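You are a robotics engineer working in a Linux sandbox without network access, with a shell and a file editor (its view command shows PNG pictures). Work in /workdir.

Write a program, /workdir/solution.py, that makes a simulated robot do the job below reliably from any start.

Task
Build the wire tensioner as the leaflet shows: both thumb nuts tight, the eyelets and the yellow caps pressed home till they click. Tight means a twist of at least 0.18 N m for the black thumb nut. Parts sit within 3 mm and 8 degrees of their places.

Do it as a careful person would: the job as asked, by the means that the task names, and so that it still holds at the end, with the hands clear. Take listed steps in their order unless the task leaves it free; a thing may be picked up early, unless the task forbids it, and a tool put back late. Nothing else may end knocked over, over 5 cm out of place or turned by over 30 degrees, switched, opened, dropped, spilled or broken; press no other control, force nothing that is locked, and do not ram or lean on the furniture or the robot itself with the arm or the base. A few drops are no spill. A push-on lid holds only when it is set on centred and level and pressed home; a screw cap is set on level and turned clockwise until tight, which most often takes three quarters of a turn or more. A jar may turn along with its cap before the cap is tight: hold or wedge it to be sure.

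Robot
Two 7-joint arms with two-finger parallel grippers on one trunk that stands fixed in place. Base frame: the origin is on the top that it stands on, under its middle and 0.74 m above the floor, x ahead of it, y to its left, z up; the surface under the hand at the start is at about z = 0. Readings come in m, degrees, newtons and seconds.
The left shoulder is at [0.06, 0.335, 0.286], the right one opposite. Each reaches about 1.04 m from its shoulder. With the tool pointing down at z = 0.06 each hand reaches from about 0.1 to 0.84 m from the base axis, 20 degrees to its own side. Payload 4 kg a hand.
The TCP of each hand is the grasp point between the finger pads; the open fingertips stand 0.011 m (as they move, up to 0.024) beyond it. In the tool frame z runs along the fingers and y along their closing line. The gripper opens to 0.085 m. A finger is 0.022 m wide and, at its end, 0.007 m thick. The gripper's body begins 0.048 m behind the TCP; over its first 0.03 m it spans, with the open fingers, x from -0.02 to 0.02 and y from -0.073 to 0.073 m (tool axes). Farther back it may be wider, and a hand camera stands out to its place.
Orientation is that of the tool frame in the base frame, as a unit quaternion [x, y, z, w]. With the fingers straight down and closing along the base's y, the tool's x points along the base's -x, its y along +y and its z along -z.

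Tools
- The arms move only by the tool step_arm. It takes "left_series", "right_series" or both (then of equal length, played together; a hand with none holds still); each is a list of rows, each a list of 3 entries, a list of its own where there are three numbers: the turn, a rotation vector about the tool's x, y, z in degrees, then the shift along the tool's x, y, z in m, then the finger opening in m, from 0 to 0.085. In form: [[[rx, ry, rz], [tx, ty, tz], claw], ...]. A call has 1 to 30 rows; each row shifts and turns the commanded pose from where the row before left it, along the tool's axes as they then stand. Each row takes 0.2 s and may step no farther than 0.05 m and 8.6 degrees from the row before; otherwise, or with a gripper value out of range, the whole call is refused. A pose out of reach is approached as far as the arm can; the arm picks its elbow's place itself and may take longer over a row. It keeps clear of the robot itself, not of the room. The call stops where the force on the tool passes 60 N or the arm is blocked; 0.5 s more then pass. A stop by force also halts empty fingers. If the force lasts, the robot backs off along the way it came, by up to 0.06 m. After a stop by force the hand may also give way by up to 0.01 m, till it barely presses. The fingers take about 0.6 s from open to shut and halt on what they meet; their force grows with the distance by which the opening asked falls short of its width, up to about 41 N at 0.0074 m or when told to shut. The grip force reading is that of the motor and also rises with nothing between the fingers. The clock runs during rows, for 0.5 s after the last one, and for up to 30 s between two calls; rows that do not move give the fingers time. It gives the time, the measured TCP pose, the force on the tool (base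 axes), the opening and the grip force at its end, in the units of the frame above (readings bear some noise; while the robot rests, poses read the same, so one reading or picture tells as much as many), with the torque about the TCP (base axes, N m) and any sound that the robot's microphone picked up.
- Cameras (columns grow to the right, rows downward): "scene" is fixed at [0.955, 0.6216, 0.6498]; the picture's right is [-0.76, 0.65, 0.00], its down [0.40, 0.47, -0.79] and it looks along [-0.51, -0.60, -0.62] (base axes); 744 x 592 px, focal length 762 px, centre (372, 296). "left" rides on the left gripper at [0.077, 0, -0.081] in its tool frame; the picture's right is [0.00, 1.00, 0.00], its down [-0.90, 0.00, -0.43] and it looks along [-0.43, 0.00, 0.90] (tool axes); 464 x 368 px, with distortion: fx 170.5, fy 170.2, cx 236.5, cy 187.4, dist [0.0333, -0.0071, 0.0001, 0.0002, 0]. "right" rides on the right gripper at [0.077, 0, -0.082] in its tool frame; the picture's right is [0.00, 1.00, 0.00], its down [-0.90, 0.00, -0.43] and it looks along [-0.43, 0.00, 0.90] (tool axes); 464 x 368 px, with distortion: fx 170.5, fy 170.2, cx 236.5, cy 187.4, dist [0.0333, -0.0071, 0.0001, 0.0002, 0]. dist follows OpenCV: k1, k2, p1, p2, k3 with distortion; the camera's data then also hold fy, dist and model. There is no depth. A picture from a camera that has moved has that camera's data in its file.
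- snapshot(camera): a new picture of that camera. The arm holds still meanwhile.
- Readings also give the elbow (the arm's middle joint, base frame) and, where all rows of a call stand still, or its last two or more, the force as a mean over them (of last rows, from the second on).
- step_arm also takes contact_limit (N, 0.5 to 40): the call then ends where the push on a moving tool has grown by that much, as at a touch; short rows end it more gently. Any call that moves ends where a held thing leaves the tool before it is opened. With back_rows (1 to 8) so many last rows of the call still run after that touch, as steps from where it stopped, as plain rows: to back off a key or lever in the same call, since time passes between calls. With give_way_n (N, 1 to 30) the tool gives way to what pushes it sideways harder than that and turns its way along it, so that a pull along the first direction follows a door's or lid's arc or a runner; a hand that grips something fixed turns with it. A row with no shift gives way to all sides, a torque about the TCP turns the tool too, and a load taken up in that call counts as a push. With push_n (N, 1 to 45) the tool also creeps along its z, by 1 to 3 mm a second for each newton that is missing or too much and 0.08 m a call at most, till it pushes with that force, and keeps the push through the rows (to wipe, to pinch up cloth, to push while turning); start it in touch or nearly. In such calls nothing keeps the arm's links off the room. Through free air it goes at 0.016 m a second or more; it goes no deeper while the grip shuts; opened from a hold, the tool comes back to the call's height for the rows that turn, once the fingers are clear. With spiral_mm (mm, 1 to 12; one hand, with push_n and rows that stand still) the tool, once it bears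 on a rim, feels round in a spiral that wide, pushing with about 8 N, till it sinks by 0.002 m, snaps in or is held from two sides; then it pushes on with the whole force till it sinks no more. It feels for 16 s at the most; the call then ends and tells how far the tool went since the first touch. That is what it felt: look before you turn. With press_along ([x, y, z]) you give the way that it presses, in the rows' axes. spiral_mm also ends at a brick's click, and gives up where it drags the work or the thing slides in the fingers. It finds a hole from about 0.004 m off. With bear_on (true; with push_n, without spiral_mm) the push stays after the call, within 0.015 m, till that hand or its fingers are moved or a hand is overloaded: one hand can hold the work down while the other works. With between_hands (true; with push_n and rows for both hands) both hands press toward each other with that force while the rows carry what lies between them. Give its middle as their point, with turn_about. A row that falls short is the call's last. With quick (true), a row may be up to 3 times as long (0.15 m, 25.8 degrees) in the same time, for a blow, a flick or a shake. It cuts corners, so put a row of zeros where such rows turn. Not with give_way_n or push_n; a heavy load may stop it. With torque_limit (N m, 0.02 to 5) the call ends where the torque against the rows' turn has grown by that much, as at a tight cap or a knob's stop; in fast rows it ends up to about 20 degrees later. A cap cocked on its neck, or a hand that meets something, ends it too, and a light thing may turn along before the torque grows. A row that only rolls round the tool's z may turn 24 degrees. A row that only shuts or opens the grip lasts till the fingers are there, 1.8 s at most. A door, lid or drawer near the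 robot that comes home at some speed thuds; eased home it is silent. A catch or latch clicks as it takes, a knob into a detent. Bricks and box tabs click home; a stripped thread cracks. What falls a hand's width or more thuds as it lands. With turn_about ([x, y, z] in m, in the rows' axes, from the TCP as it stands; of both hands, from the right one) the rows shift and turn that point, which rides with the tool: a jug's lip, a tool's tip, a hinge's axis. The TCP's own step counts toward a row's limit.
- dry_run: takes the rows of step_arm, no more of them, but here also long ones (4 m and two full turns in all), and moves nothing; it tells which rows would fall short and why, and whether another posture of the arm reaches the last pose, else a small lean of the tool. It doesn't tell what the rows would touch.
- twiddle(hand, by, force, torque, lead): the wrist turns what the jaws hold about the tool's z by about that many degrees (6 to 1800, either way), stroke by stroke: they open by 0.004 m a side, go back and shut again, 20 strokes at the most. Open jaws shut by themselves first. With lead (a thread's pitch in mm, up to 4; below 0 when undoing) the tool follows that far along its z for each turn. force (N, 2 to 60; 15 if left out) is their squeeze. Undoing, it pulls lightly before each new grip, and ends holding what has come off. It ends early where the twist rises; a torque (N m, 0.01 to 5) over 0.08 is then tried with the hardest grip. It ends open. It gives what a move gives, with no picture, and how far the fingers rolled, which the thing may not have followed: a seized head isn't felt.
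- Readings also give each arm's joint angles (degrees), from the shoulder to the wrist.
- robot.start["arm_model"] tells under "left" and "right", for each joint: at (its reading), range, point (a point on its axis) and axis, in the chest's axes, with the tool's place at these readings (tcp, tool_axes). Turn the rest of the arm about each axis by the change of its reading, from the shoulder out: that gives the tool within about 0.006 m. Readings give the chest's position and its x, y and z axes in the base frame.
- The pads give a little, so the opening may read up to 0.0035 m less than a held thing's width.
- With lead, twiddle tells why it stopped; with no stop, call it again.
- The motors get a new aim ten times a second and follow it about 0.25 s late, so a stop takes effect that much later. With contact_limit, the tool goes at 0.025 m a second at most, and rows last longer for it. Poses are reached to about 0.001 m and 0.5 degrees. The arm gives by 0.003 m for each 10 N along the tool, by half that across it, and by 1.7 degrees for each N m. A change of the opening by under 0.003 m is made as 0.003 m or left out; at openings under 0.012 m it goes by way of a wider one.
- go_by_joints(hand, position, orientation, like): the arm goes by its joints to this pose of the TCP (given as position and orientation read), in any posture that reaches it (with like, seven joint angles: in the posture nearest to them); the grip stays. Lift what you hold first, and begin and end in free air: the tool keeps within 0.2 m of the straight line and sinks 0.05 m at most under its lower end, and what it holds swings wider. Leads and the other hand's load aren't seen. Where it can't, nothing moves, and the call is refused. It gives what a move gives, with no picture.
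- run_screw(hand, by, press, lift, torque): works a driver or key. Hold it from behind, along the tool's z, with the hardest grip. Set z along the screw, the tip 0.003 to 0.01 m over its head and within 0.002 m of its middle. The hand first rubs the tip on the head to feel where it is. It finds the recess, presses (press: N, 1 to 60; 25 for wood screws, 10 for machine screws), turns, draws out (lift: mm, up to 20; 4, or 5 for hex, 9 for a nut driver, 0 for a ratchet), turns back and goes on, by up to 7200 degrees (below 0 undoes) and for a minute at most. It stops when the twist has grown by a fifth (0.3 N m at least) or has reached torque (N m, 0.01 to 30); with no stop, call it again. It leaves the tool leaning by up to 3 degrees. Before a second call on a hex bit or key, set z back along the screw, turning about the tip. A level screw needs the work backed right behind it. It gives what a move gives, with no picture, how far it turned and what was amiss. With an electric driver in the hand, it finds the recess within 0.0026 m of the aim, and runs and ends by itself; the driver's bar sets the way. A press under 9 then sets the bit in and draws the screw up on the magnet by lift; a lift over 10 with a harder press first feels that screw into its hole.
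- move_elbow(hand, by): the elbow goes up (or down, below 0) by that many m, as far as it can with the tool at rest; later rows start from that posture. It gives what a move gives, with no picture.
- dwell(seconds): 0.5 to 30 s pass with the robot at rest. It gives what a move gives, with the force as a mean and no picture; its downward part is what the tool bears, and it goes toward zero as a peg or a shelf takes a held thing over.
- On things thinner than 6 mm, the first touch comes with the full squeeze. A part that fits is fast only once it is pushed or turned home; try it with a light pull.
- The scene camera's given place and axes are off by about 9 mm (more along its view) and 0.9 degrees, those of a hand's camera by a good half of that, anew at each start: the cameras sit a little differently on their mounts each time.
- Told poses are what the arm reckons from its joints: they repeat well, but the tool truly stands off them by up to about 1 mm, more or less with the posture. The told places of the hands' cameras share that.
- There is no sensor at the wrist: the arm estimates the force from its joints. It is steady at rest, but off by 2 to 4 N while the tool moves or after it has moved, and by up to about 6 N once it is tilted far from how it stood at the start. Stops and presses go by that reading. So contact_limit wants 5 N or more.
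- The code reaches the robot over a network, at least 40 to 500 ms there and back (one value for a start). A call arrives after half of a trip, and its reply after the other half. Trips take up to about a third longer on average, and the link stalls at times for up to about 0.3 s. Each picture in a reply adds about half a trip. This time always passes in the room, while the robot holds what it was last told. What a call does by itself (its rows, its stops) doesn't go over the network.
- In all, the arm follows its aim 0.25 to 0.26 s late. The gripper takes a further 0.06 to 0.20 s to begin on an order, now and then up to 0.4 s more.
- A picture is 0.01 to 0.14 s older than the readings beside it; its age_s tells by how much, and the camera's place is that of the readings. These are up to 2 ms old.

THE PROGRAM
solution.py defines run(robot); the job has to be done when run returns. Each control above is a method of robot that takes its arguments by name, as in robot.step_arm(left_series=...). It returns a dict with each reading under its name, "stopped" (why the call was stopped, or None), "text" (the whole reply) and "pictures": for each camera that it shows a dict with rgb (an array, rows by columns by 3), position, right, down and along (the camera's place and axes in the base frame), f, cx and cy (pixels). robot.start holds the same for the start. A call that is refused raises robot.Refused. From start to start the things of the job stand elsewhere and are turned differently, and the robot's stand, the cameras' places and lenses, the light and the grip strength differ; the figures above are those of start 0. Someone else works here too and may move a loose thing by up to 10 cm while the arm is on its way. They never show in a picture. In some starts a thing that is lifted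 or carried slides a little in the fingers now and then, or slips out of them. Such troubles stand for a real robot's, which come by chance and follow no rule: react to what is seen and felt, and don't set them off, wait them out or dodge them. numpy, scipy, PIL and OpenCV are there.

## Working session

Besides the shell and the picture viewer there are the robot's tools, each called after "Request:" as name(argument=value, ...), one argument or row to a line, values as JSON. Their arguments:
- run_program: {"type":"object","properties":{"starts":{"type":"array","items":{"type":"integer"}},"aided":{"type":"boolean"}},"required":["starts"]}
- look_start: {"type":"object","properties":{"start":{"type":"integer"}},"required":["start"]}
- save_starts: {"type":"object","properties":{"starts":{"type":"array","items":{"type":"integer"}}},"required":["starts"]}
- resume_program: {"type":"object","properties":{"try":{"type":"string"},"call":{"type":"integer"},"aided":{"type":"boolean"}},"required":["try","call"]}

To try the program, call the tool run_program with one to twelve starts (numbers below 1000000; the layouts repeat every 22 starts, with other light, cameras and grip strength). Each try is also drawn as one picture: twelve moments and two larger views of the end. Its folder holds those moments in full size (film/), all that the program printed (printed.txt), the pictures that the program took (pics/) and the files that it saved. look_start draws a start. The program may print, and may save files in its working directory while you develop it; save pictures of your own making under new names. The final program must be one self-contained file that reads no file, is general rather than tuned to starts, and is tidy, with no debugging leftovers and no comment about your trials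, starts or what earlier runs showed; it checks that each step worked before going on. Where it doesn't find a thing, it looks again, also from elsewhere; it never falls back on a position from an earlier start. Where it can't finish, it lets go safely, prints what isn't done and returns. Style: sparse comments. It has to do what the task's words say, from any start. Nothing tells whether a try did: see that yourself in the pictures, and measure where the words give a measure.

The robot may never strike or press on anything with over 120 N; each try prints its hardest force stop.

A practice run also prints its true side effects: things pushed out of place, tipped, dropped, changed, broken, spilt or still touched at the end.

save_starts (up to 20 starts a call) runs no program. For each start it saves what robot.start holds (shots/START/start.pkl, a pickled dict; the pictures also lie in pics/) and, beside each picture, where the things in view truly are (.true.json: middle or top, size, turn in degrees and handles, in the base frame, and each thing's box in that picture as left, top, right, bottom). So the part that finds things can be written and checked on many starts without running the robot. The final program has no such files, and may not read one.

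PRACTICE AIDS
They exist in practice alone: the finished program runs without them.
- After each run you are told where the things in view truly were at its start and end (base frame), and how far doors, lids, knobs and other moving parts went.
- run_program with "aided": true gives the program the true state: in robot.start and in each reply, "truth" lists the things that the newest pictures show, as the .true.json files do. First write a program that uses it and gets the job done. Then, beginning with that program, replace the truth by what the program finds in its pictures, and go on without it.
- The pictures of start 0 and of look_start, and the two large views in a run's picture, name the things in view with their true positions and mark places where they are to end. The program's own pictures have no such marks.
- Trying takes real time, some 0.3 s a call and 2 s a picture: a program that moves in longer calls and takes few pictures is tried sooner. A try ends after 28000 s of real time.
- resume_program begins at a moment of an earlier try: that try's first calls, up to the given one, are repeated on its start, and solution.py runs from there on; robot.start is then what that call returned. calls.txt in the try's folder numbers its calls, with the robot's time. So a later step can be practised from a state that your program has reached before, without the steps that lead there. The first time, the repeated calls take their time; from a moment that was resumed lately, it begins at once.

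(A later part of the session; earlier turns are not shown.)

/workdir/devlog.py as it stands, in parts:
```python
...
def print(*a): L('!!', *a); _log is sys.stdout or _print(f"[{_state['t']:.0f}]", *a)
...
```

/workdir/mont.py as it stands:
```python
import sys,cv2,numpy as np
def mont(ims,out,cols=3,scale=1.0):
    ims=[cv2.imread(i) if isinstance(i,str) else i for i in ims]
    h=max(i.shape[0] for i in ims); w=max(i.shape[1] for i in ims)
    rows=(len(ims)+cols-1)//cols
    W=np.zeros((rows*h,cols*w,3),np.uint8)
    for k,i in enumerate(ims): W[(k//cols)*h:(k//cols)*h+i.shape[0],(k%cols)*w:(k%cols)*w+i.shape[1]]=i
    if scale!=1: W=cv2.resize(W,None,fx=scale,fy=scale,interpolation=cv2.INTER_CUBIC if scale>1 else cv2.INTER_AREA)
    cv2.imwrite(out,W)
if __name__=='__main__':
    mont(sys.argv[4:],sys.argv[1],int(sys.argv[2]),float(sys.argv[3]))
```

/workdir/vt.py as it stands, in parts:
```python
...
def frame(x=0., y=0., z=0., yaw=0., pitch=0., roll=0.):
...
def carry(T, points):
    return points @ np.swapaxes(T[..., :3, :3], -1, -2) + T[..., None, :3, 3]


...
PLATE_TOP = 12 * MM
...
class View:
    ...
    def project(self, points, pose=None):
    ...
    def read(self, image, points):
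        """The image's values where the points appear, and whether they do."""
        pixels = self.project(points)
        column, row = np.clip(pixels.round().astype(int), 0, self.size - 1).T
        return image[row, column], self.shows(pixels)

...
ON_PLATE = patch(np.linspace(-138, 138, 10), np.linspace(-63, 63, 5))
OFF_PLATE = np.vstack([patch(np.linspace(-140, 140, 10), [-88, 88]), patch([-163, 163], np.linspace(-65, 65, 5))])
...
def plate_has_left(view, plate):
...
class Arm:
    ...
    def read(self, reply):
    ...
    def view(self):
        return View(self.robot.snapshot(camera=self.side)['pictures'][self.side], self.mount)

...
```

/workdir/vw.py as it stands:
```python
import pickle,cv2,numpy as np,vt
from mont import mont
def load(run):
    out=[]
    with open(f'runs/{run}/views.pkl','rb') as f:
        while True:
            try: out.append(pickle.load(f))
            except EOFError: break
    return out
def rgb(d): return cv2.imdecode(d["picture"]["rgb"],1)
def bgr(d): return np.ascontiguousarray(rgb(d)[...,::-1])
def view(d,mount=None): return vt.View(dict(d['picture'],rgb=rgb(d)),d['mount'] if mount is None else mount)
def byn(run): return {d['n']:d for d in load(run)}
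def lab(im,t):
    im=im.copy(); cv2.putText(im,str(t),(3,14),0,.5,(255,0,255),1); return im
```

View /workdir/a.png

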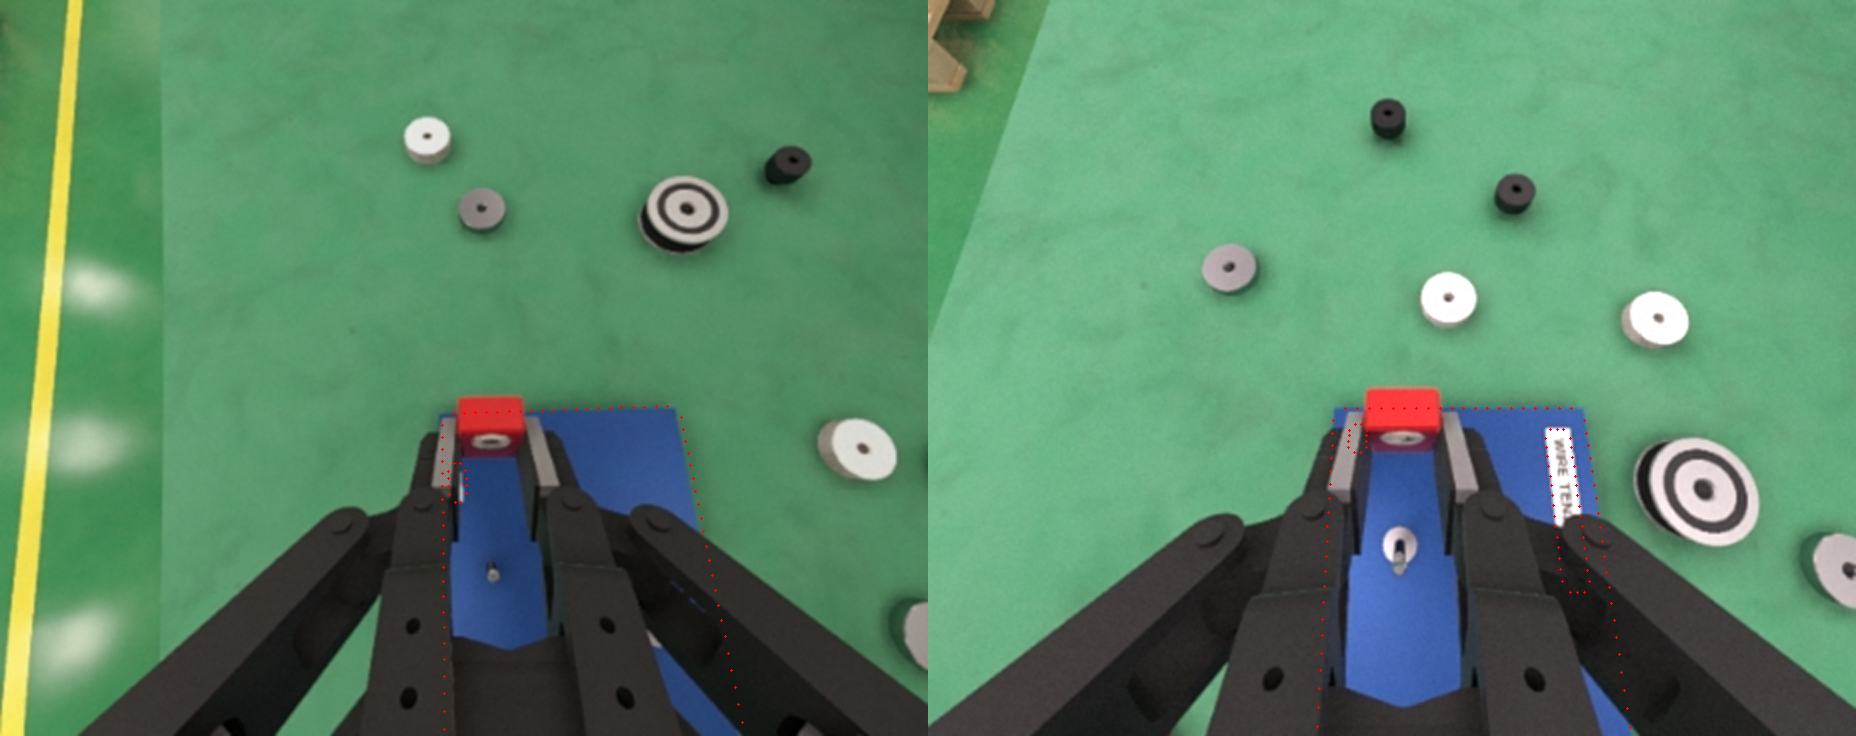

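```bash
cd /workdir && awk '/STEP cap on the dancer/{c++} c>=1' runs/028_start51/log.txt | cut -c1-230 | tail -12; echo; awk '/STEP cap over/{c++} c>=1' runs/028_start53/log.txt | awk '/STEP cap on the pivot/{exit}1' | cut -c1-200 | grep -v "flew\|elbow" | sed -n 5,40p
```

```text
[443 979s]   flew left (505,119,139 h-26 t0) [26, 34, 1, 92, -1, 54, 1]
[444 979s]     plate (445.9,217.4,0.2 y-46.0) [] uncovered 0 lever (-0.9,0.8,0.0 y1.3)
[445 981s]   flew left (508,121,87 h-24 t-0) [26, 39, 1, 94, -1, 47, 1]
[448 984s]     feel touch [ 0.1 -0.5  6.8] F 0.4
[454 993s]     search True 0.2,-0.4:-0.2/8 -0.2,-0.2:-0.3/10 0.5,-1.3:-0.6/10 1.6,1.2:-1.6/11 -2.3,-0.4:4.9/-0
[455 994s]     feel free [ 0.5 -0.3  1.5] F 3.4
[455 994s]     threaded True [-1.8 -0.7  1.1] rest 1.6 entry 9.0
[464 1000s]     press 26 False 3.1/7 3.0/11 2.9/14 2.9/17 3.0/21 1.8/22 0.6/24 -0.1/27 -0.1/5
[464 1000s]     let go, part at (502.8,120.7,33.1 y-24.6)
[465 1001s]     step_arm {} (503.4,122.4,57.8 y-24.6) F [2.1, -0.3, 4.8] op 0.0296 q  ['heard: snap']
[469 1008s]   flew left (269,587,250 h50 t-0) [-26, 7, 29, 111, -4, 63, 6]
[469 1008s] !! the tensioner is built

[442 1019s]     plate (246.8,98.6,-0.4 y-89.9) [] uncovered 0 lever (0.0,1.4,0.0 y1.2)
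[447 1025s]     feel touch [-0.4  0.6  7.8] F -0.5
[450 1029s]     search True 0.2,0.7:-0.1/7 -0.8,1.1:3.8/-1
[451 1030s]     feel free [0.2 0.1 2.5] F 3.9
[451 1030s]     threaded True [-0.6  1.2  2.1] rest 1.6 entry 8.0
[459 1037s]     press 26 False 4.1/8 4.0/12 3.9/16 3.8/20 2.9/22 1.0/24 1.0/27 1.2/1
[459 1037s]     let go, part at (204.1,69.8,24.8 y75.0)
[463 1041s]     plate (246.9,99.7,0.0 y-89.8) [] uncovered  lever (0.3,1.4,0.0 y1.1)
[466 1047s]     feel free [-0.4  0.1  1.2] F 1.8
[477 1057s]     step_arm {} (206.8,73.1,63.7 y60.6) F [-0.3, -4.9, 43.8] op 0.0 q  []
[478 1058s]     step_arm {} (206.5,72.8,63.5 y60.6) F [-0.3, -5.0, 47.5] op 0.0 q  []
[479 1058s]     step_arm {} (206.5,72.8,63.4 y60.7) F [0.1, -4.5, 51.6] op 0.0 q  []
[480 1059s]     step_arm {} (206.5,72.8,63.4 y60.7) F [-0.2, -5.5, 55.8] op 0.0 q  []
[481 1060s]     press 52 False 4.9/6 4.5/9 4.2/11 3.8/16 3.6/20 3.6/23 3.2/26 3.1/31 3.0/35 3.0/39 2.9/44 2.7/48 2.6/52 2.6/56 4.0/6
[484 1064s]     plate (246.7,99.5,-0.1 y-89.8) [] uncovered  lever (0.2,1.2,0.0 y1.0)
[487 1070s]     feel free [ 0.2 -0.3  0.1] F 1.2
[498 1080s]     step_arm {} (207.4,72.2,63.6 y60.3) F [-0.4, -5.8, 43.7] op 0.0 q  []
[499 1081s]     step_arm {} (207.3,72.1,63.5 y60.2) F [-0.3, -5.6, 47.5] op 0.0 q  []
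[500 1082s]     step_arm {} (207.3,72.0,63.5 y60.2) F [-0.2, -5.4, 51.0] op 0.0 q  []
[501 1082s]     step_arm {} (207.3,72.0,63.5 y60.3) F [0.4, -4.8, 55.1] op 0.0 q  []
[502 1083s]     step_arm {} (204.7,66.4,65.6 y60.2) F [1.4, 1.2, 4.6] op 0.0 q  ['heard: snap']
[502 1083s]     press 52 True 4.0/3 3.8/8 3.7/13 3.7/14 3.2/19 3.2/23 3.1/27 3.0/32 3.0/35 2.9/39 2.9/44 2.8/48 2.8/51 2.8/55 4.9/5
```

```bash
cd /workdir && cat shim.py x1.py; echo ---57; awk '/STEP upper steel/{c++} c>=1' runs/028_start57/log.txt | grep -v "move_elbow" | cut -c1-200 | head -24; grep -n "that is no disc" -B8 runs/028_start57/log.txt | cut -c1-160; echo ---50; grep "plate is not where" -B3 runs/028_start50/log.txt | cut -c1-160
```

```text
import sys, pickle
class Shim(Arm):
    def __init__(s, robot, side):
        s.robot, s.side, s.load, s.clicked, s.mount = robot, side, None, False, np.zeros(6)
        s.read(robot.start); s.claw = 0. if s.opening < .03 else s.opening; s.origin = s.pose.copy(); s.k = 0
    def call(s, control, **k):
        r = s.last = super().call(control, **k); return r
    def say(s, w=''):
        r = s.last
        extra = [x[:200] for x in r['text'].split('\n') if x and not x.startswith(('left_', 'right_', 'time', 'chest', 'left joints', 'right joints')) and 'changed by as much' not in x]
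        print(w, 'aim', ((s.aim - s.origin)[:3, 3] * 1e3).round(1), 'at', ((s.pose - s.origin)[:3, 3] * 1e3).round(1), 'rot', turn(s.origin, s.pose).round(1), 'F', r[s.side + '_ft_force'], 'T', r[s.side + '_wrist_torque'], 'op', s.opening, 't', round(r['time']), extra or '')
    def at(s, x, y, z): return frame(x * MM, y * MM, z * MM) @ s.origin
    def snap(s, *names):
        r = s.robot.snapshot(camera=s.side); s.k += 1
        cv2.imwrite(f'e{s.k}.png', np.asarray(r['pictures'][s.side]['rgb'])[..., ::-1])
        print('   truth', [(t['name'].split()[-1], t['centre'], t['yaw'], t.get('tilt')) for t in r.get('truth') or () if any(n in t['name'] for n in names) and norm(np.subtract(t['centre'], s.pose[:3, 3])) < .2])
def trial(robot, side, dx=0, dy=0):
    a = Shim(robot, side); a.snap('eyelet', 'plate'); out = []
    call = a.call
    def logged(c, **k):
        r = call(c, **k); p = (a.pose - a.origin)[:3, 3] * 1e3; f = a.force
        out.append(f'{p[0]:.1f},{p[1]:.1f},{p[2]:.1f}/{f[0]:.0f},{f[1]:.0f},{f[2]:.0f}'); return r
    a.call = logged
    seated = a.at(dx, dy, -13)
    print(Builder.thread_on(None, a, STEPS[0], seated), ' '.join(out)); out.clear(); a.snap('eyelet')
    a.press(26, seated[2, 3] - 2 * MM); print(a.clicked, ' '.join(out)); a.snap('eyelet', 'plate')
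def run(robot): trial(robot, 'left')
---57
[160 312s] STEP upper steel disc real 305
[160 312s]   pick right disc (447.0,-14.6,0.0 y0.0) (447,-15,24 h45 t0) direct e2.0 s1.00 w0.54
[161 316s]   flew right (447,-14,105 h45 t0) [48, 38, 15, 93, -12, 50, 16]
[163 319s]   flew right (448,-14,49 h45 t0) [47, 44, 13, 95, -13, 43, 17]
[164 322s]     feel free [ 0.3 -1.1 -0.8] F 0.3
[167 326s]   took (447.6,-13.7,0.0 y0.0) s1.00 op 36.0 in hand [ 0.4  0.  -0.3]
[168 328s]     step_arm {} (316.4,22.2,132.4 y54.8) F [2.1, -0.1, 1.4] op 0.0 q  ['heard: thud', 'stopped in row 5 (right hand): the held thing left the tool']
[168 328s] !! the disc slipped out of the fingers
[168 328s] STEP upper steel disc real 319
[169 331s]   flew right (266,30,261 h60 t-15) [66, 28, 10, 81, -4, 87, 4]
[171 334s]   flew right (326,134,259 h60 t25) [66, 18, 8, 100, -4, 38, 4]
[173 338s]   flew right (338,-231,259 h20 t-15) [42, 13, 28, 104, -4, 79, 7]
[175 342s]   flew right (108,-39,260 h80 t-15) [80, 13, 0, 103, 0, 79, -1]
[177 347s]   flew right (149,198,261 h80 t-0) [80, 33, 0, 70, 0, 78, 0]
[179 353s]   flew right (356,-334,259 h-0 t25) [31, -18, 24, 135, 16, 38, -17]
[181 357s]   flew right (267,-587,251 h-50 t0) [1, 9, 60, 112, -9, 63, 13]
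[183 361s]   flew left (211,596,260 h60 t-15) [-26, 16, 44, 103, -8, 80, 13]
[185 365s]   flew left (456,477,261 h20 t25) [2, 3, 24, 119, -4, 34, 4]
[187 372s]   flew left (-34,-195,261 h-100 t25) [80, 19, -26, 100, 16, 38, -14]
[189 375s]   flew left (135,-78,260 h-80 t-0) [64, 19, -21, 94, 7, 68, -6]
[191 378s]   flew left (134,-78,259 h-80 t25) [58, 3, -22, 119, 2, 34, -2]
[194 386s]   flew left (273,588,250 h50 t0) [-14, 8, 42, 111, -6, 63, 8]
[195 394s]   flew right (-38,198,260 h100 t25) [96, 18, -6, 100, 4, 38, -4]
[200 407s]   flew right (207,-594,260 h-60 t-15) [-20, 18, 54, 104, -11, 81, 17]
272-[441 1036s]   flew right (109,-37,261 h80 t0) [54, 3, -27, 113, 1, 64, -2]
273-[443 1040s]   flew right (386,238,259 h60 t25) [53, 33, -12, 76, 10, 47, -7]
274-[445 1046s]   flew right (451,-478,259 h-20 t25) [-8, 2, 14, 120, -3, 33, 4]
275-[447 1050s]   flew right (207,-594,261 h-60 t-15) [-34, 14, 34, 103, -6, 80, 10]
276-[450 1058s]   flew right (109,-38,260 h80 t-15) [57, 15, -28, 102, 6, 80, -8]
277-[451 1058s]   pick left disc (-61.7,-315.8,0.0 y0.0) (-67,-319,24 h-150 t0) aside e7.5 s0.62 w0.72
278-[453 1066s]   flew right (268,-587,250 h-50 t0) [-24, 7, 31, 111, -4, 63, 6]
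279-[456 1080s]   flew left (-67,-319,104 h-150 t0) [96, 60, -15, 48, 14, 74, 42]
280:[457 1080s] !! that is no disc
---50
[354 901s]     feel free [ 0.1  0.1 -0.4] F 0.4
[357 904s]   took (504.9,-213.3,0.0 y0.0) s1.00 op 32.0 in hand [-0.2  0.  -0.1]
[358 907s]   flew left (253,-42,123 h-57 t-0) [66, 28, 4, 107, -2, 45, -3]
[359 907s] !! the plate is not where it was
--
[416 988s]     feel free [-0.1  0.   0.1] F -0.1
[419 990s]   took (529.7,-20.1,0.0 y0.0) s0.97 op 15.5 in hand [-0.1  0.   0.9]
[420 993s]   flew left (252,-44,134 h-57 t0) [67, 27, 6, 107, -4, 46, -2]
[421 993s] !! the plate is not where it was
--
[465 1054s]     feel free [ 0.7 -0.2  0.1] F 0.5
[468 1057s]   took (347.1,-315.1,0.0 y0.0) s0.91 op 16.0 in hand [-0.5  0.   0.6]
[469 1059s]   flew left (332,-93,129 h-57 t0) [60, 36, 5, 90, -4, 54, 3]
[470 1059s] !! the plate is not where it was
```

```bash
cd /workdir && echo ---47; grep "fingers missed the lever" -B6 -A16 runs/028_start47/log.txt | cut -c1-200; echo ---53; grep "that is no pad" -B3 -A3 runs/028_start53/log.txt | cut -c1-160; echo ---50; grep "fingers missed" -B6 -A4 runs/028_start50/log.txt | cut -c1-160;  echo ---52; grep "fingers missed" -B6 -A10 runs/028_start52/log.txt | cut -c1-160; echo ---59;  grep "no clear way" -B6 -A6 runs/028_start59/log.txt | cut -c1-260
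```

```text
---47
[292 842s] STEP dancer arm real 1352
[292 842s]   pick left lever (179.4,-301.1,0.0 y98.2) (176,-278,28 h-82 t15) aside e6.9 s0.59 w0.74
[293 847s]   flew right (273,-588,250 h-50 t-0) [-16, 8, 39, 110, -6, 64, 8]
[294 853s]   flew left (173,-268,107 h-82 t15) [72, 43, -11, 86, 12, 38, -6]
[296 855s]   flew left (177,-279,53 h-81 t15) [73, 48, -10, 86, 12, 32, -8]
[297 858s]     feel free [-0.3  0.6 -0.6] F -0.4
[299 861s] !! the fingers missed the lever
[299 861s] STEP dancer arm real 1366
[300 862s]   pick left lever (180.5,-301.1,0.0 y99.4) (176,-259,39 h-21 t-15) aside e7.8 s0.77 w0.74
[301 865s]   flew left (186,-263,118 h-20 t-15) [71, 57, -3, 51, -10, 82, -50]
[302 865s] !! the lever is not where it was
[302 865s] STEP dancer arm real 1369
[302 865s]   pick left lever (200.3,-386.8,0.0 y97.6) (200,-384,28 h-82 t15) aside e5.5 s0.69 w1.00
[302 865s] !! no clear way for the left arm
[302 865s] STEP dancer arm real 1373
[302 865s]   pick left lever (200.3,-386.8,0.0 y97.6) (196,-341,39 h-112 t15) aside e6.9 s0.69 w1.00
[303 873s]   flew left (199,-332,118 h-113 t15) [64, 53, -22, 64, 11, 54, 31]
[305 875s]   flew left (198,-340,64 h-113 t15) [65, 58, -20, 64, 10, 48, 33]
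[306 877s]     feel free [-1.3  0.2  0.5] F 0.4
[308 880s]   took (201.1,-386.8,0.0 y97.2) s0.83 op 6.0 in hand [0.  0.  0.4]
[310 888s]     move_elbow {'by': 0.2} (441.9,45.7,119.4 y60.1) F [0.7, -0.6, -1.1] op 0.006 q [57, 37, 18, 94, 5, 53, -106] []
[310 888s]   flew left (442,46,119 h60 t15) [57, 37, 18, 94, 5, 53, -106]
[312 889s]   flew left (448,54,64 h60 t15) [56, 43, 17, 97, 4, 46, -106]
---53
[143 252s] STEP lower pad real 236
[143 252s]   pick right pad (465.2,140.0,0.0 y0.0) (465,140,25 h75 t0) aside e3.5 s0.97 w0.98
[144 255s]   flew right (465,140,106 h75 t-0) [48, 53, -2, 61, 1, 66, 25]
[145 255s] !! that is no pad
[145 255s] STEP lower pad real 239
[145 255s]   pick right pad (464.9,159.7,0.0 y0.0) (465,160,25 h75 t0) aside e3.8 s0.66 w1.00
[146 256s]   flew right (465,160,106 h75 t-0) [50, 55, -2, 56, 1, 69, 24]
---50
[332 865s]     height -0.0(0.53)
[332 865s] STEP pulley on the plate real 1403
[332 865s]   pick left pulley (462.4,-147.0,0.0 y0.0) (462,-147,25 h-45 t0) direct e2.1 s1.00 w0.57
[333 868s]   flew left (464,-147,104 h-45 t-0) [49, 53, -2, 60, 2, 67, -6]
[335 870s]   flew left (462,-147,49 h-45 t-0) [49, 57, -2, 63, 2, 60, -6]
[336 873s]     feel free [ 0.3 -0.1 -0. ] F 1.7
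[338 875s] !! the fingers missed the pulley
[338 875s] STEP pulley on the plate real 1411
[342 881s]   flew left (289,-47,169 h60 t-0) [76, 27, 25, 101, -14, 55, -105]
[344 885s]   flew left (273,-12,169 h-15 t-0) [62, 22, 6, 107, -2, 52, -40]
[346 888s]   flew left (303,12,170 h-90 t0) [44, 22, -11, 107, 5, 51, 32]
---52
[67 112s] STEP eyelet in the OUT slot real 106
[68 113s]   pick right eyelet (77.0,125.0,0.0 y-113.1) (80,131,28 h67 t-15) aside e4.5 s0.83 w0.87
[69 118s]   flew left (269,588,250 h50 t-0) [1, 10, 61, 112, -10, 64, 14]
[70 124s]   flew right (85,141,106 h67 t-15) [72, 46, -22, 81, 10, 70, -27]
[72 125s]   flew right (82,130,52 h66 t-15) [72, 50, -20, 86, 12, 61, -29]
[73 128s]     feel free [ 0.  -0.3  0.3] F -0.9
[75 130s] !! the fingers missed the eyelet
[75 130s] STEP eyelet in the OUT slot real 118
[76 131s]   pick right eyelet (79.4,124.6,0.0 y-113.7) (77,126,26 h156 t-15) aside e5.5 s0.85 w0.87
[78 136s]     move_elbow {'by': 0.2} (67.5,129.9,104.7 y156.0) F [1.5, 0.9, -1.3] op 0.0528 q [94, 39, -6, 93, 19, 58, 46] []
[78 136s]   flew right (68,130,105 h156 t-15) [94, 39, -6, 93, 19, 58, 46]
[79 136s] !! the eyelet is not where it was
[79 136s] STEP eyelet in the OUT slot real 123
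[79 136s]   pick right eyelet (100.9,214.2,0.0 y-117.4) (106,212,26 h-27 t-30) aside e4.8 s0.78 w0.87
[80 143s]   flew right (124,202,100 h-28 t-30) [76, 43, 16, 94, -52, 57, -57]
[82 144s]   flew right (106,212,52 h-28 t-30) [76, 48, 13, 95, -56, 50, -54]
[83 146s]     feel free [-0.6 -0.2  0.1] F 1.4
---59
[77 151s]   flew left (274,-200,52 h0 t-15) [72, 57, 23, 69, -33, 70, -42]
[78 154s]     feel free [-0.4 -0.2  0.9] F 3.2
[78 154s]     let go, part at (274.5,-200.3,-0.1 y-0.1)
[81 157s]   flew left (284,-200,106 h-0 t-15) [70, 53, 23, 66, -31, 76, -44]
[82 157s]   aside (284,-200,106 h-0 t-15)
[82 157s]   pick left eyelet (274.9,-200.1,0.0 y-0.4) (258,-200,24 h-0 t55) direct e4.1 s0.76 w0.94
[82 157s] !! no clear way for the left arm
[82 157s] STEP eyelet in the OUT slot real 178
[82 157s]   pick left eyelet (274.9,-200.1,0.0 y-0.4) (274,-200,28 h-0 t-15) aside e5.4 s0.76 w0.94
[83 179s]   flew left (283,-200,106 h-0 t-15) [71, 53, 23, 66, -31, 75, -44]
[85 180s]   flew left (274,-200,53 h-1 t-15) [72, 56, 22, 69, -34, 70, -41]
[86 183s]     feel free [-0.3  0.1 -0.5] F 3.0
[88 185s]   took (274.5,-200.3,0.0 y-0.9) s0.76 op 22.1 in hand [0.3 0.  0.5]
```

```bash
cd /workdir && python - <<'E'
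from vw import *
from vt import *
D=byn('028_start57'); ims=[lab(bgr(D[n]),n) for n in (170,172,174,176)]
D=byn('028_start50'); ims+=[lab(bgr(D[n]),n) for n in (334,359,421,470)]
D=byn('028_start53'); ims+=[lab(bgr(D[n]),n) for n in (145,)]
mont(ims,'a.png',3,1.3)
E
```

```text
(no output)
```

View /workdir/a.png

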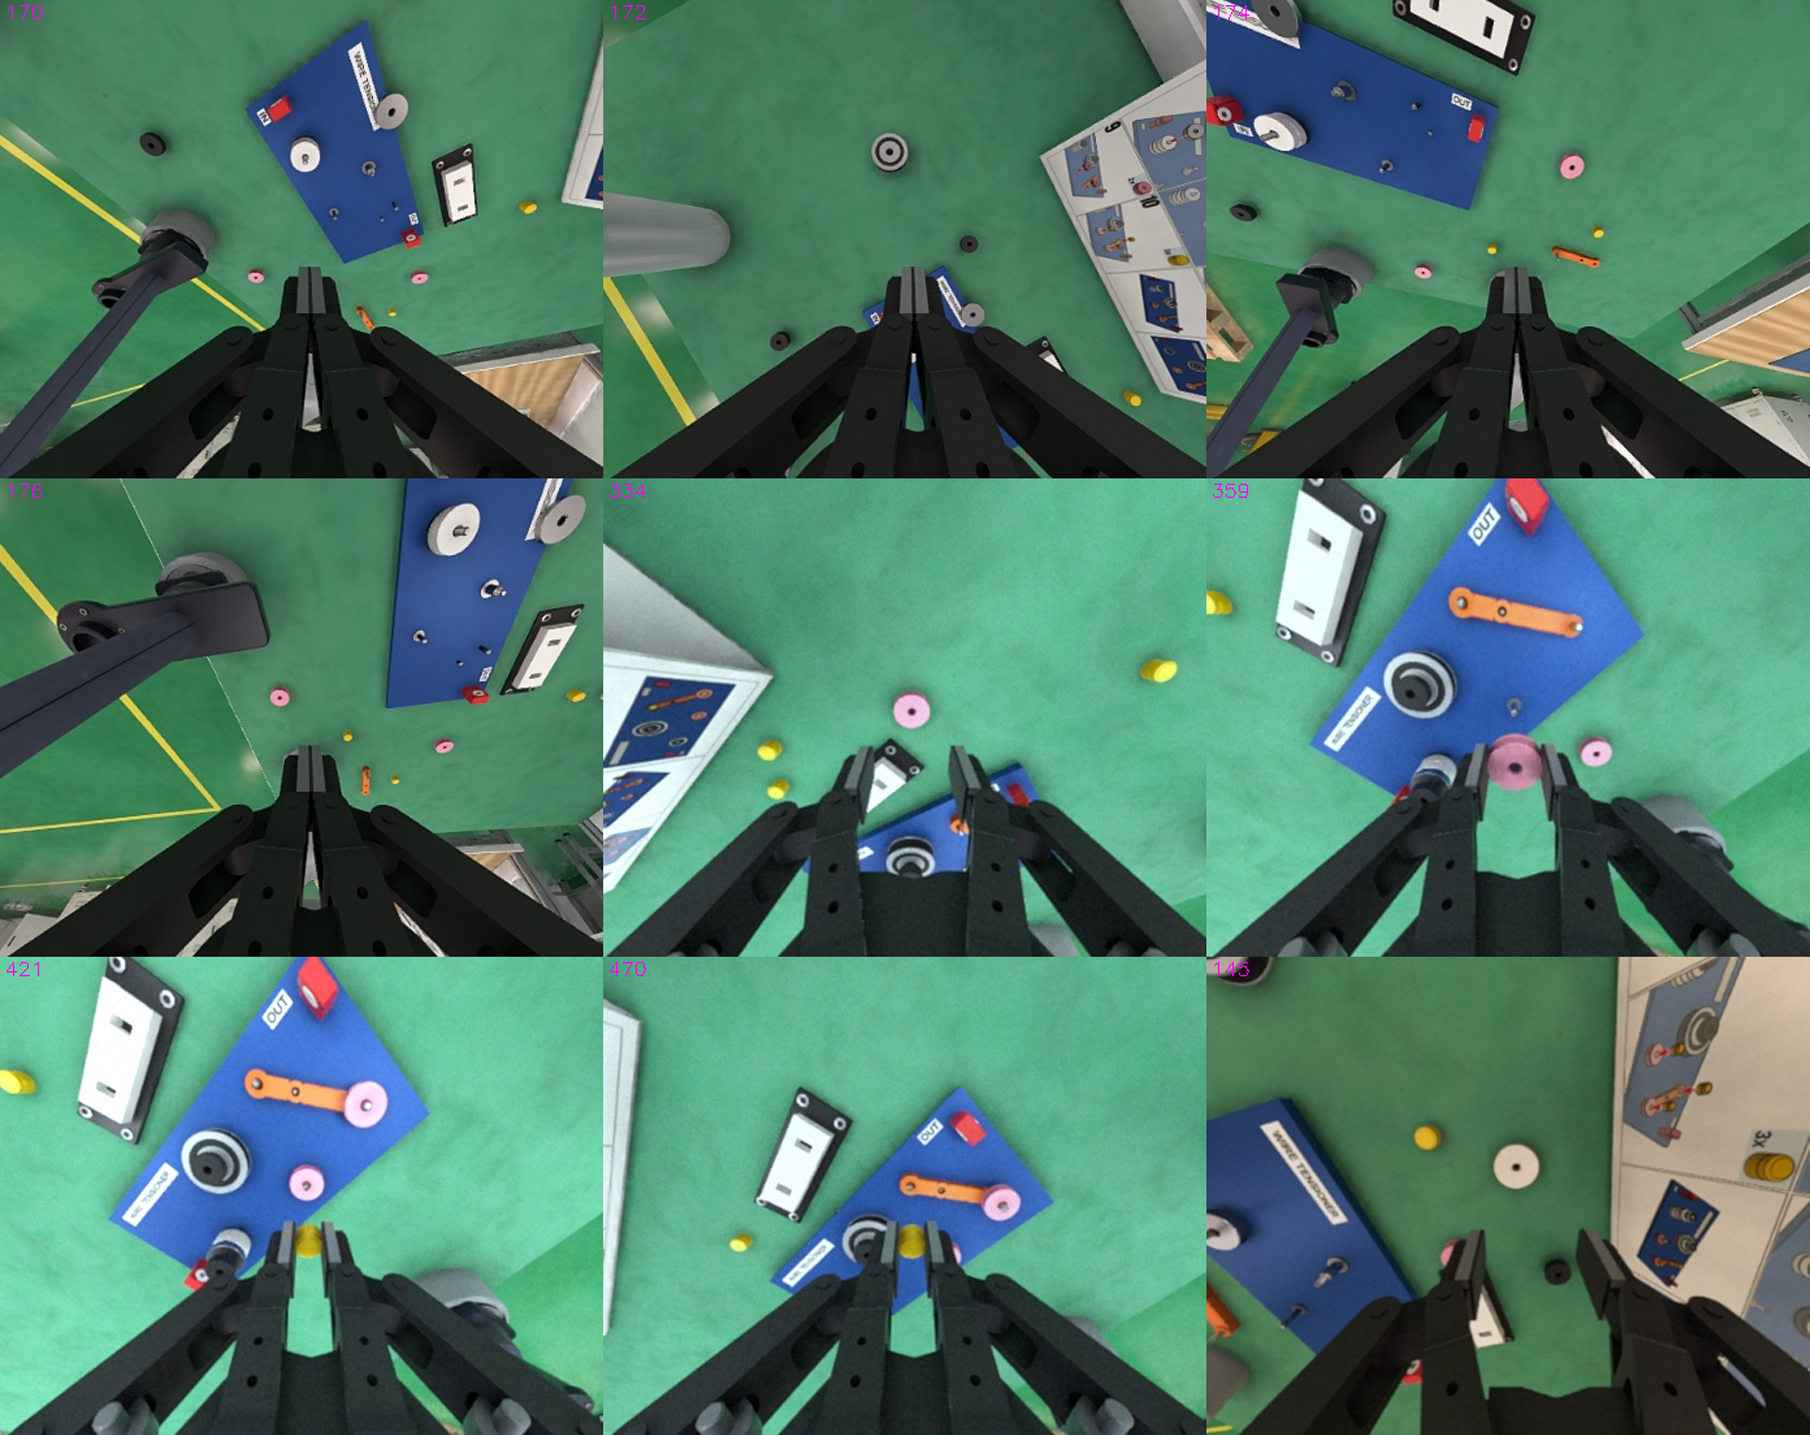

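```bash
cd /workdir && ls runs | wc -l; grep -c "" runs/*/log.txt | awk -F: '$2>150' | wc -l; grep -H "left the tool\|has slid\|thud" runs/*/log.txt runs/*/printed.txt | cut -c1-220; grep -h uncovered runs/028*/log.txt | sed -E 's/.*uncovered ([0-9]*).*/\1/' | sort -n | uniq -c | tr '\n' ';'; python - <<'E'
from vw import *
from vt import *
D=byn('028_start50'); ims=[]
P=frame(.3,-.022,0,-102)
for n in sorted(D):
    v=view(D[n])
    if plate_has_left(v,P):
        im=bgr(D[n]); im[v.blue]=(255,0,0); 
        pts=carry(P,np.c_[OFF_PLATE,np.full(len(OFF_PLATE),.012)])
        for p in v.project(pts): cv2.circle(im,tuple(p.round().astype(int)),2,(0,0,255),-1)
        ims.append(lab(im,n))
print(len(ims)); mont(ims[:3],'a.png',3,1)
E
```

```text
54
21
runs/014_start2/log.txt:[91 159s]     step_arm {} (536.1,-29.0,105.2 y18.6) F [-0.7, 0.8, -0.3] op 0.0 q  ['stopped in row 7 (left hand): the held thing left the tool']
runs/014_start2/log.txt:[121 203s] !! the eyelet has slid in the fingers
runs/014_start2/log.txt:[189 315s] !! the disc has slid in the fingers
runs/014_start2/log.txt:[205 336s] !! the disc has slid in the fingers
runs/014_start2/log.txt:[476 823s] !! the pad has slid in the fingers
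runs/014_start3/log.txt:[140 210s] !! the pad has slid in the fingers
runs/014_start3/log.txt:[180 269s] !! the pad has slid in the fingers
runs/014_start3/log.txt:[220 330s] !! the pad has slid in the fingers
runs/014_start3/log.txt:[295 464s]     step_arm {} (376.3,225.9,50.4 y59.9) F [-1.4, -0.1, 1.5] op 0.0136 q  ['stopped in row 2 (right hand): the held thing left the tool']
runs/023_start2/log.txt:[265 362s] !! the wheel has slid in the fingers
runs/023_start3/log.txt:[182 252s]     step_arm {} (256.6,255.0,96.2 y75.1) F [0.3, -0.2, 1.5] op 0.0 q  ['stopped in row 2 (right hand): the held thing left the tool']
runs/023_start3/log.txt:[191 264s]     step_arm {} (249.8,256.1,97.3 y75.0) F [0.0, 0.9, 0.9] op 0.0 q  ['stopped in row 2 (right hand): the held thing left the tool']
runs/028_start57/log.txt:[168 328s]     step_arm {} (316.4,22.2,132.4 y54.8) F [2.1, -0.1, 1.4] op 0.0 q  ['heard: thud', 'stopped in row 5 (right hand): the held thing left the tool']
runs/009_start11/printed.txt:move l [0.6742 0.0568 0.1025] err [-0.1 -0.1 -1.7] [ 0.  -0.1 -0.1] F [1.0, 0.4, 0.7] op 0.0337 0.1 T [-0.05, 0.13, 0.07] t 6.7 real 8 ['stopped in row 2 (left hand): the held thing left the 
runs/009_start55/printed.txt:move l [0.6741 0.0574 0.1032] err [-0.2  0.5 -1. ] [0. 0. 0.] F [0.1, 0.4, 1.9] op 0.0295 0.1 T [-0.08, -0.24, -0.02] t 11.7 real 13 ['stopped in row 1 (left hand): the held thing left the to
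runs/014_start2/printed.txt:[203] the eyelet has slid in the fingers
runs/014_start2/printed.txt:[315] the disc has slid in the fingers
runs/014_start2/printed.txt:[336] the disc has slid in the fingers
runs/014_start2/printed.txt:[823] the pad has slid in the fingers
runs/014_start3/printed.txt:[210] the pad has slid in the fingers
runs/014_start3/printed.txt:[269] the pad has slid in the fingers
runs/014_start3/printed.txt:[330] the pad has slid in the fingers
runs/015_start2/printed.txt:shut 0.032 [ 478.9 -179.2   23.4] op 0.034 g 3.7 F [-1.8, 1.8, -0.2] stopped in row 3 (right hand): the held thing left the tool; [([0.478, -0.179, 0.005], [0.036, 0.036, 0.01], 0)] [[0.474, -
runs/015_start2/printed.txt:shut 0.031 [ 479.2 -179.7   25.1] op 0.0332 g 5.4 F [-0.4, 0.6, -1.2] stopped in row 2 (right hand): the held thing left the tool; [([0.48, -0.179, 0.005], [0.036, 0.036, 0.01], 0)] [[0.474, -
runs/023_start2/printed.txt:[362] the wheel has slid in the fingers
    115 ;    152 0;      1 1;      3 2;      1 3;      1 5;5
```

View /workdir/a.png

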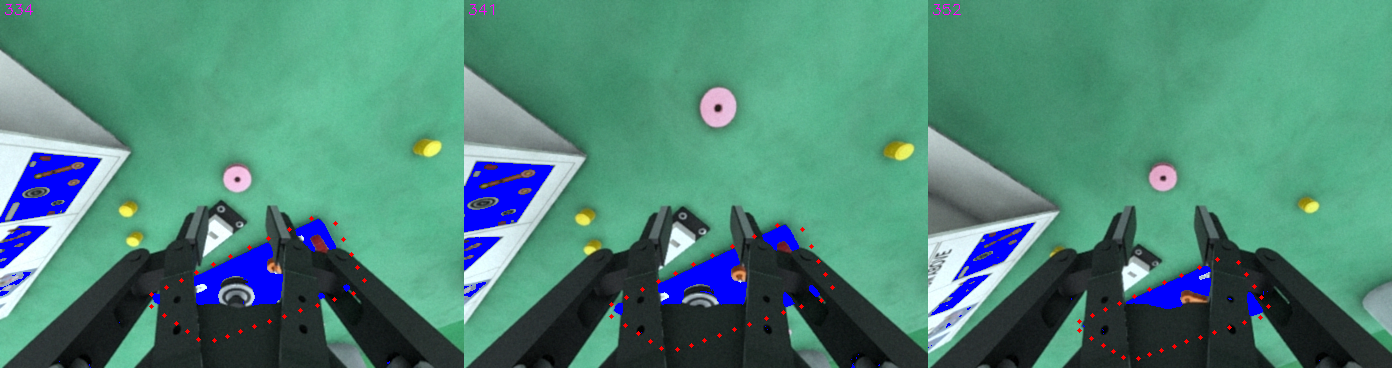

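```bash
cd /workdir && python - <<'E'
from vw import *
from vt import *
D=byn('028_start50'); ims=[]
P=frame(.3,-.022,0,-102)
for n in (334,341,352):
    v=view(D[n]); im=bgr(D[n]); im[v.green]=(0,255,0)
    def showing(mask, points, height=PLATE_TOP):
        points = carry(P, np.c_[points, np.full(len(points), height)])
        values, seen = v.read(mask, points)
        return values & seen & (norm(points - v.eye, axis=1) < min(.45, 2.5 * v.eye[2]))
    print(showing(v.blue, ON_PLATE).sum() , showing(v.green, OFF_PLATE).sum(), showing(v.green, ON_PLATE).sum(), (showing(v.blue, OFF_PLATE) & showing(v.blue, OFF_PLATE, 0)).sum(), v.image[330,230], v.image[300,120], v.image[100,300])
    ims.append(im)
mont(ims,'a.png',3,1)
E
grep -n "left the tool" -B3 -A3 runs/023_start3/log.txt | cut -c1-170
```

```text
14 16 5 0 [36. 42. 41.] [20. 24. 23.] [104. 194. 156.]
11 15 8 0 [28. 36. 35.] [15. 20. 22.] [ 98. 183. 151.]
7 10 5 0 [30. 42. 39.] [11. 17. 16.] [ 92. 176. 144.]
129-[176 246s]   flew right (257,254,106 h75 t0) [72, 52, 1, 63, 0, 65, 4]
130-[178 248s]   flew right (257,255,49 h75 t0) [72, 56, 2, 66, -2, 59, 5]
131-[179 250s]     feel free [ 0.5  0.2 -0.6] F 2.4
132:[182 252s]     step_arm {} (256.6,255.0,96.2 y75.1) F [0.3, -0.2, 1.5] op 0.0 q  ['stopped in row 2 (right hand): the held thing left the tool']
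133-[182 252s] !! the disc slipped out of the fingers
134-[182 252s] STEP upper steel disc real 272
135-[183 255s]   flew right (153,197,260 h80 t-0) [79, 33, -1, 70, 1, 77, 0]
--
137-[185 257s]   flew right (249,256,106 h75 t0) [72, 52, 1, 63, -1, 65, 4]
138-[187 258s]   flew right (250,256,49 h75 t-0) [72, 56, 1, 66, -1, 59, 4]
139-[188 261s]     feel free [-0.3 -0.5  0.5] F 3.0
140:[191 264s]     step_arm {} (249.8,256.1,97.3 y75.0) F [0.0, 0.9, 0.9] op 0.0 q  ['stopped in row 2 (right hand): the held thing left the tool']
141-[191 264s] !! the disc slipped out of the fingers
142-[191 264s] STEP upper steel disc real 282
143-[192 266s]   flew right (153,196,260 h80 t0) [79, 33, -2, 70, 1, 77, -1]
```

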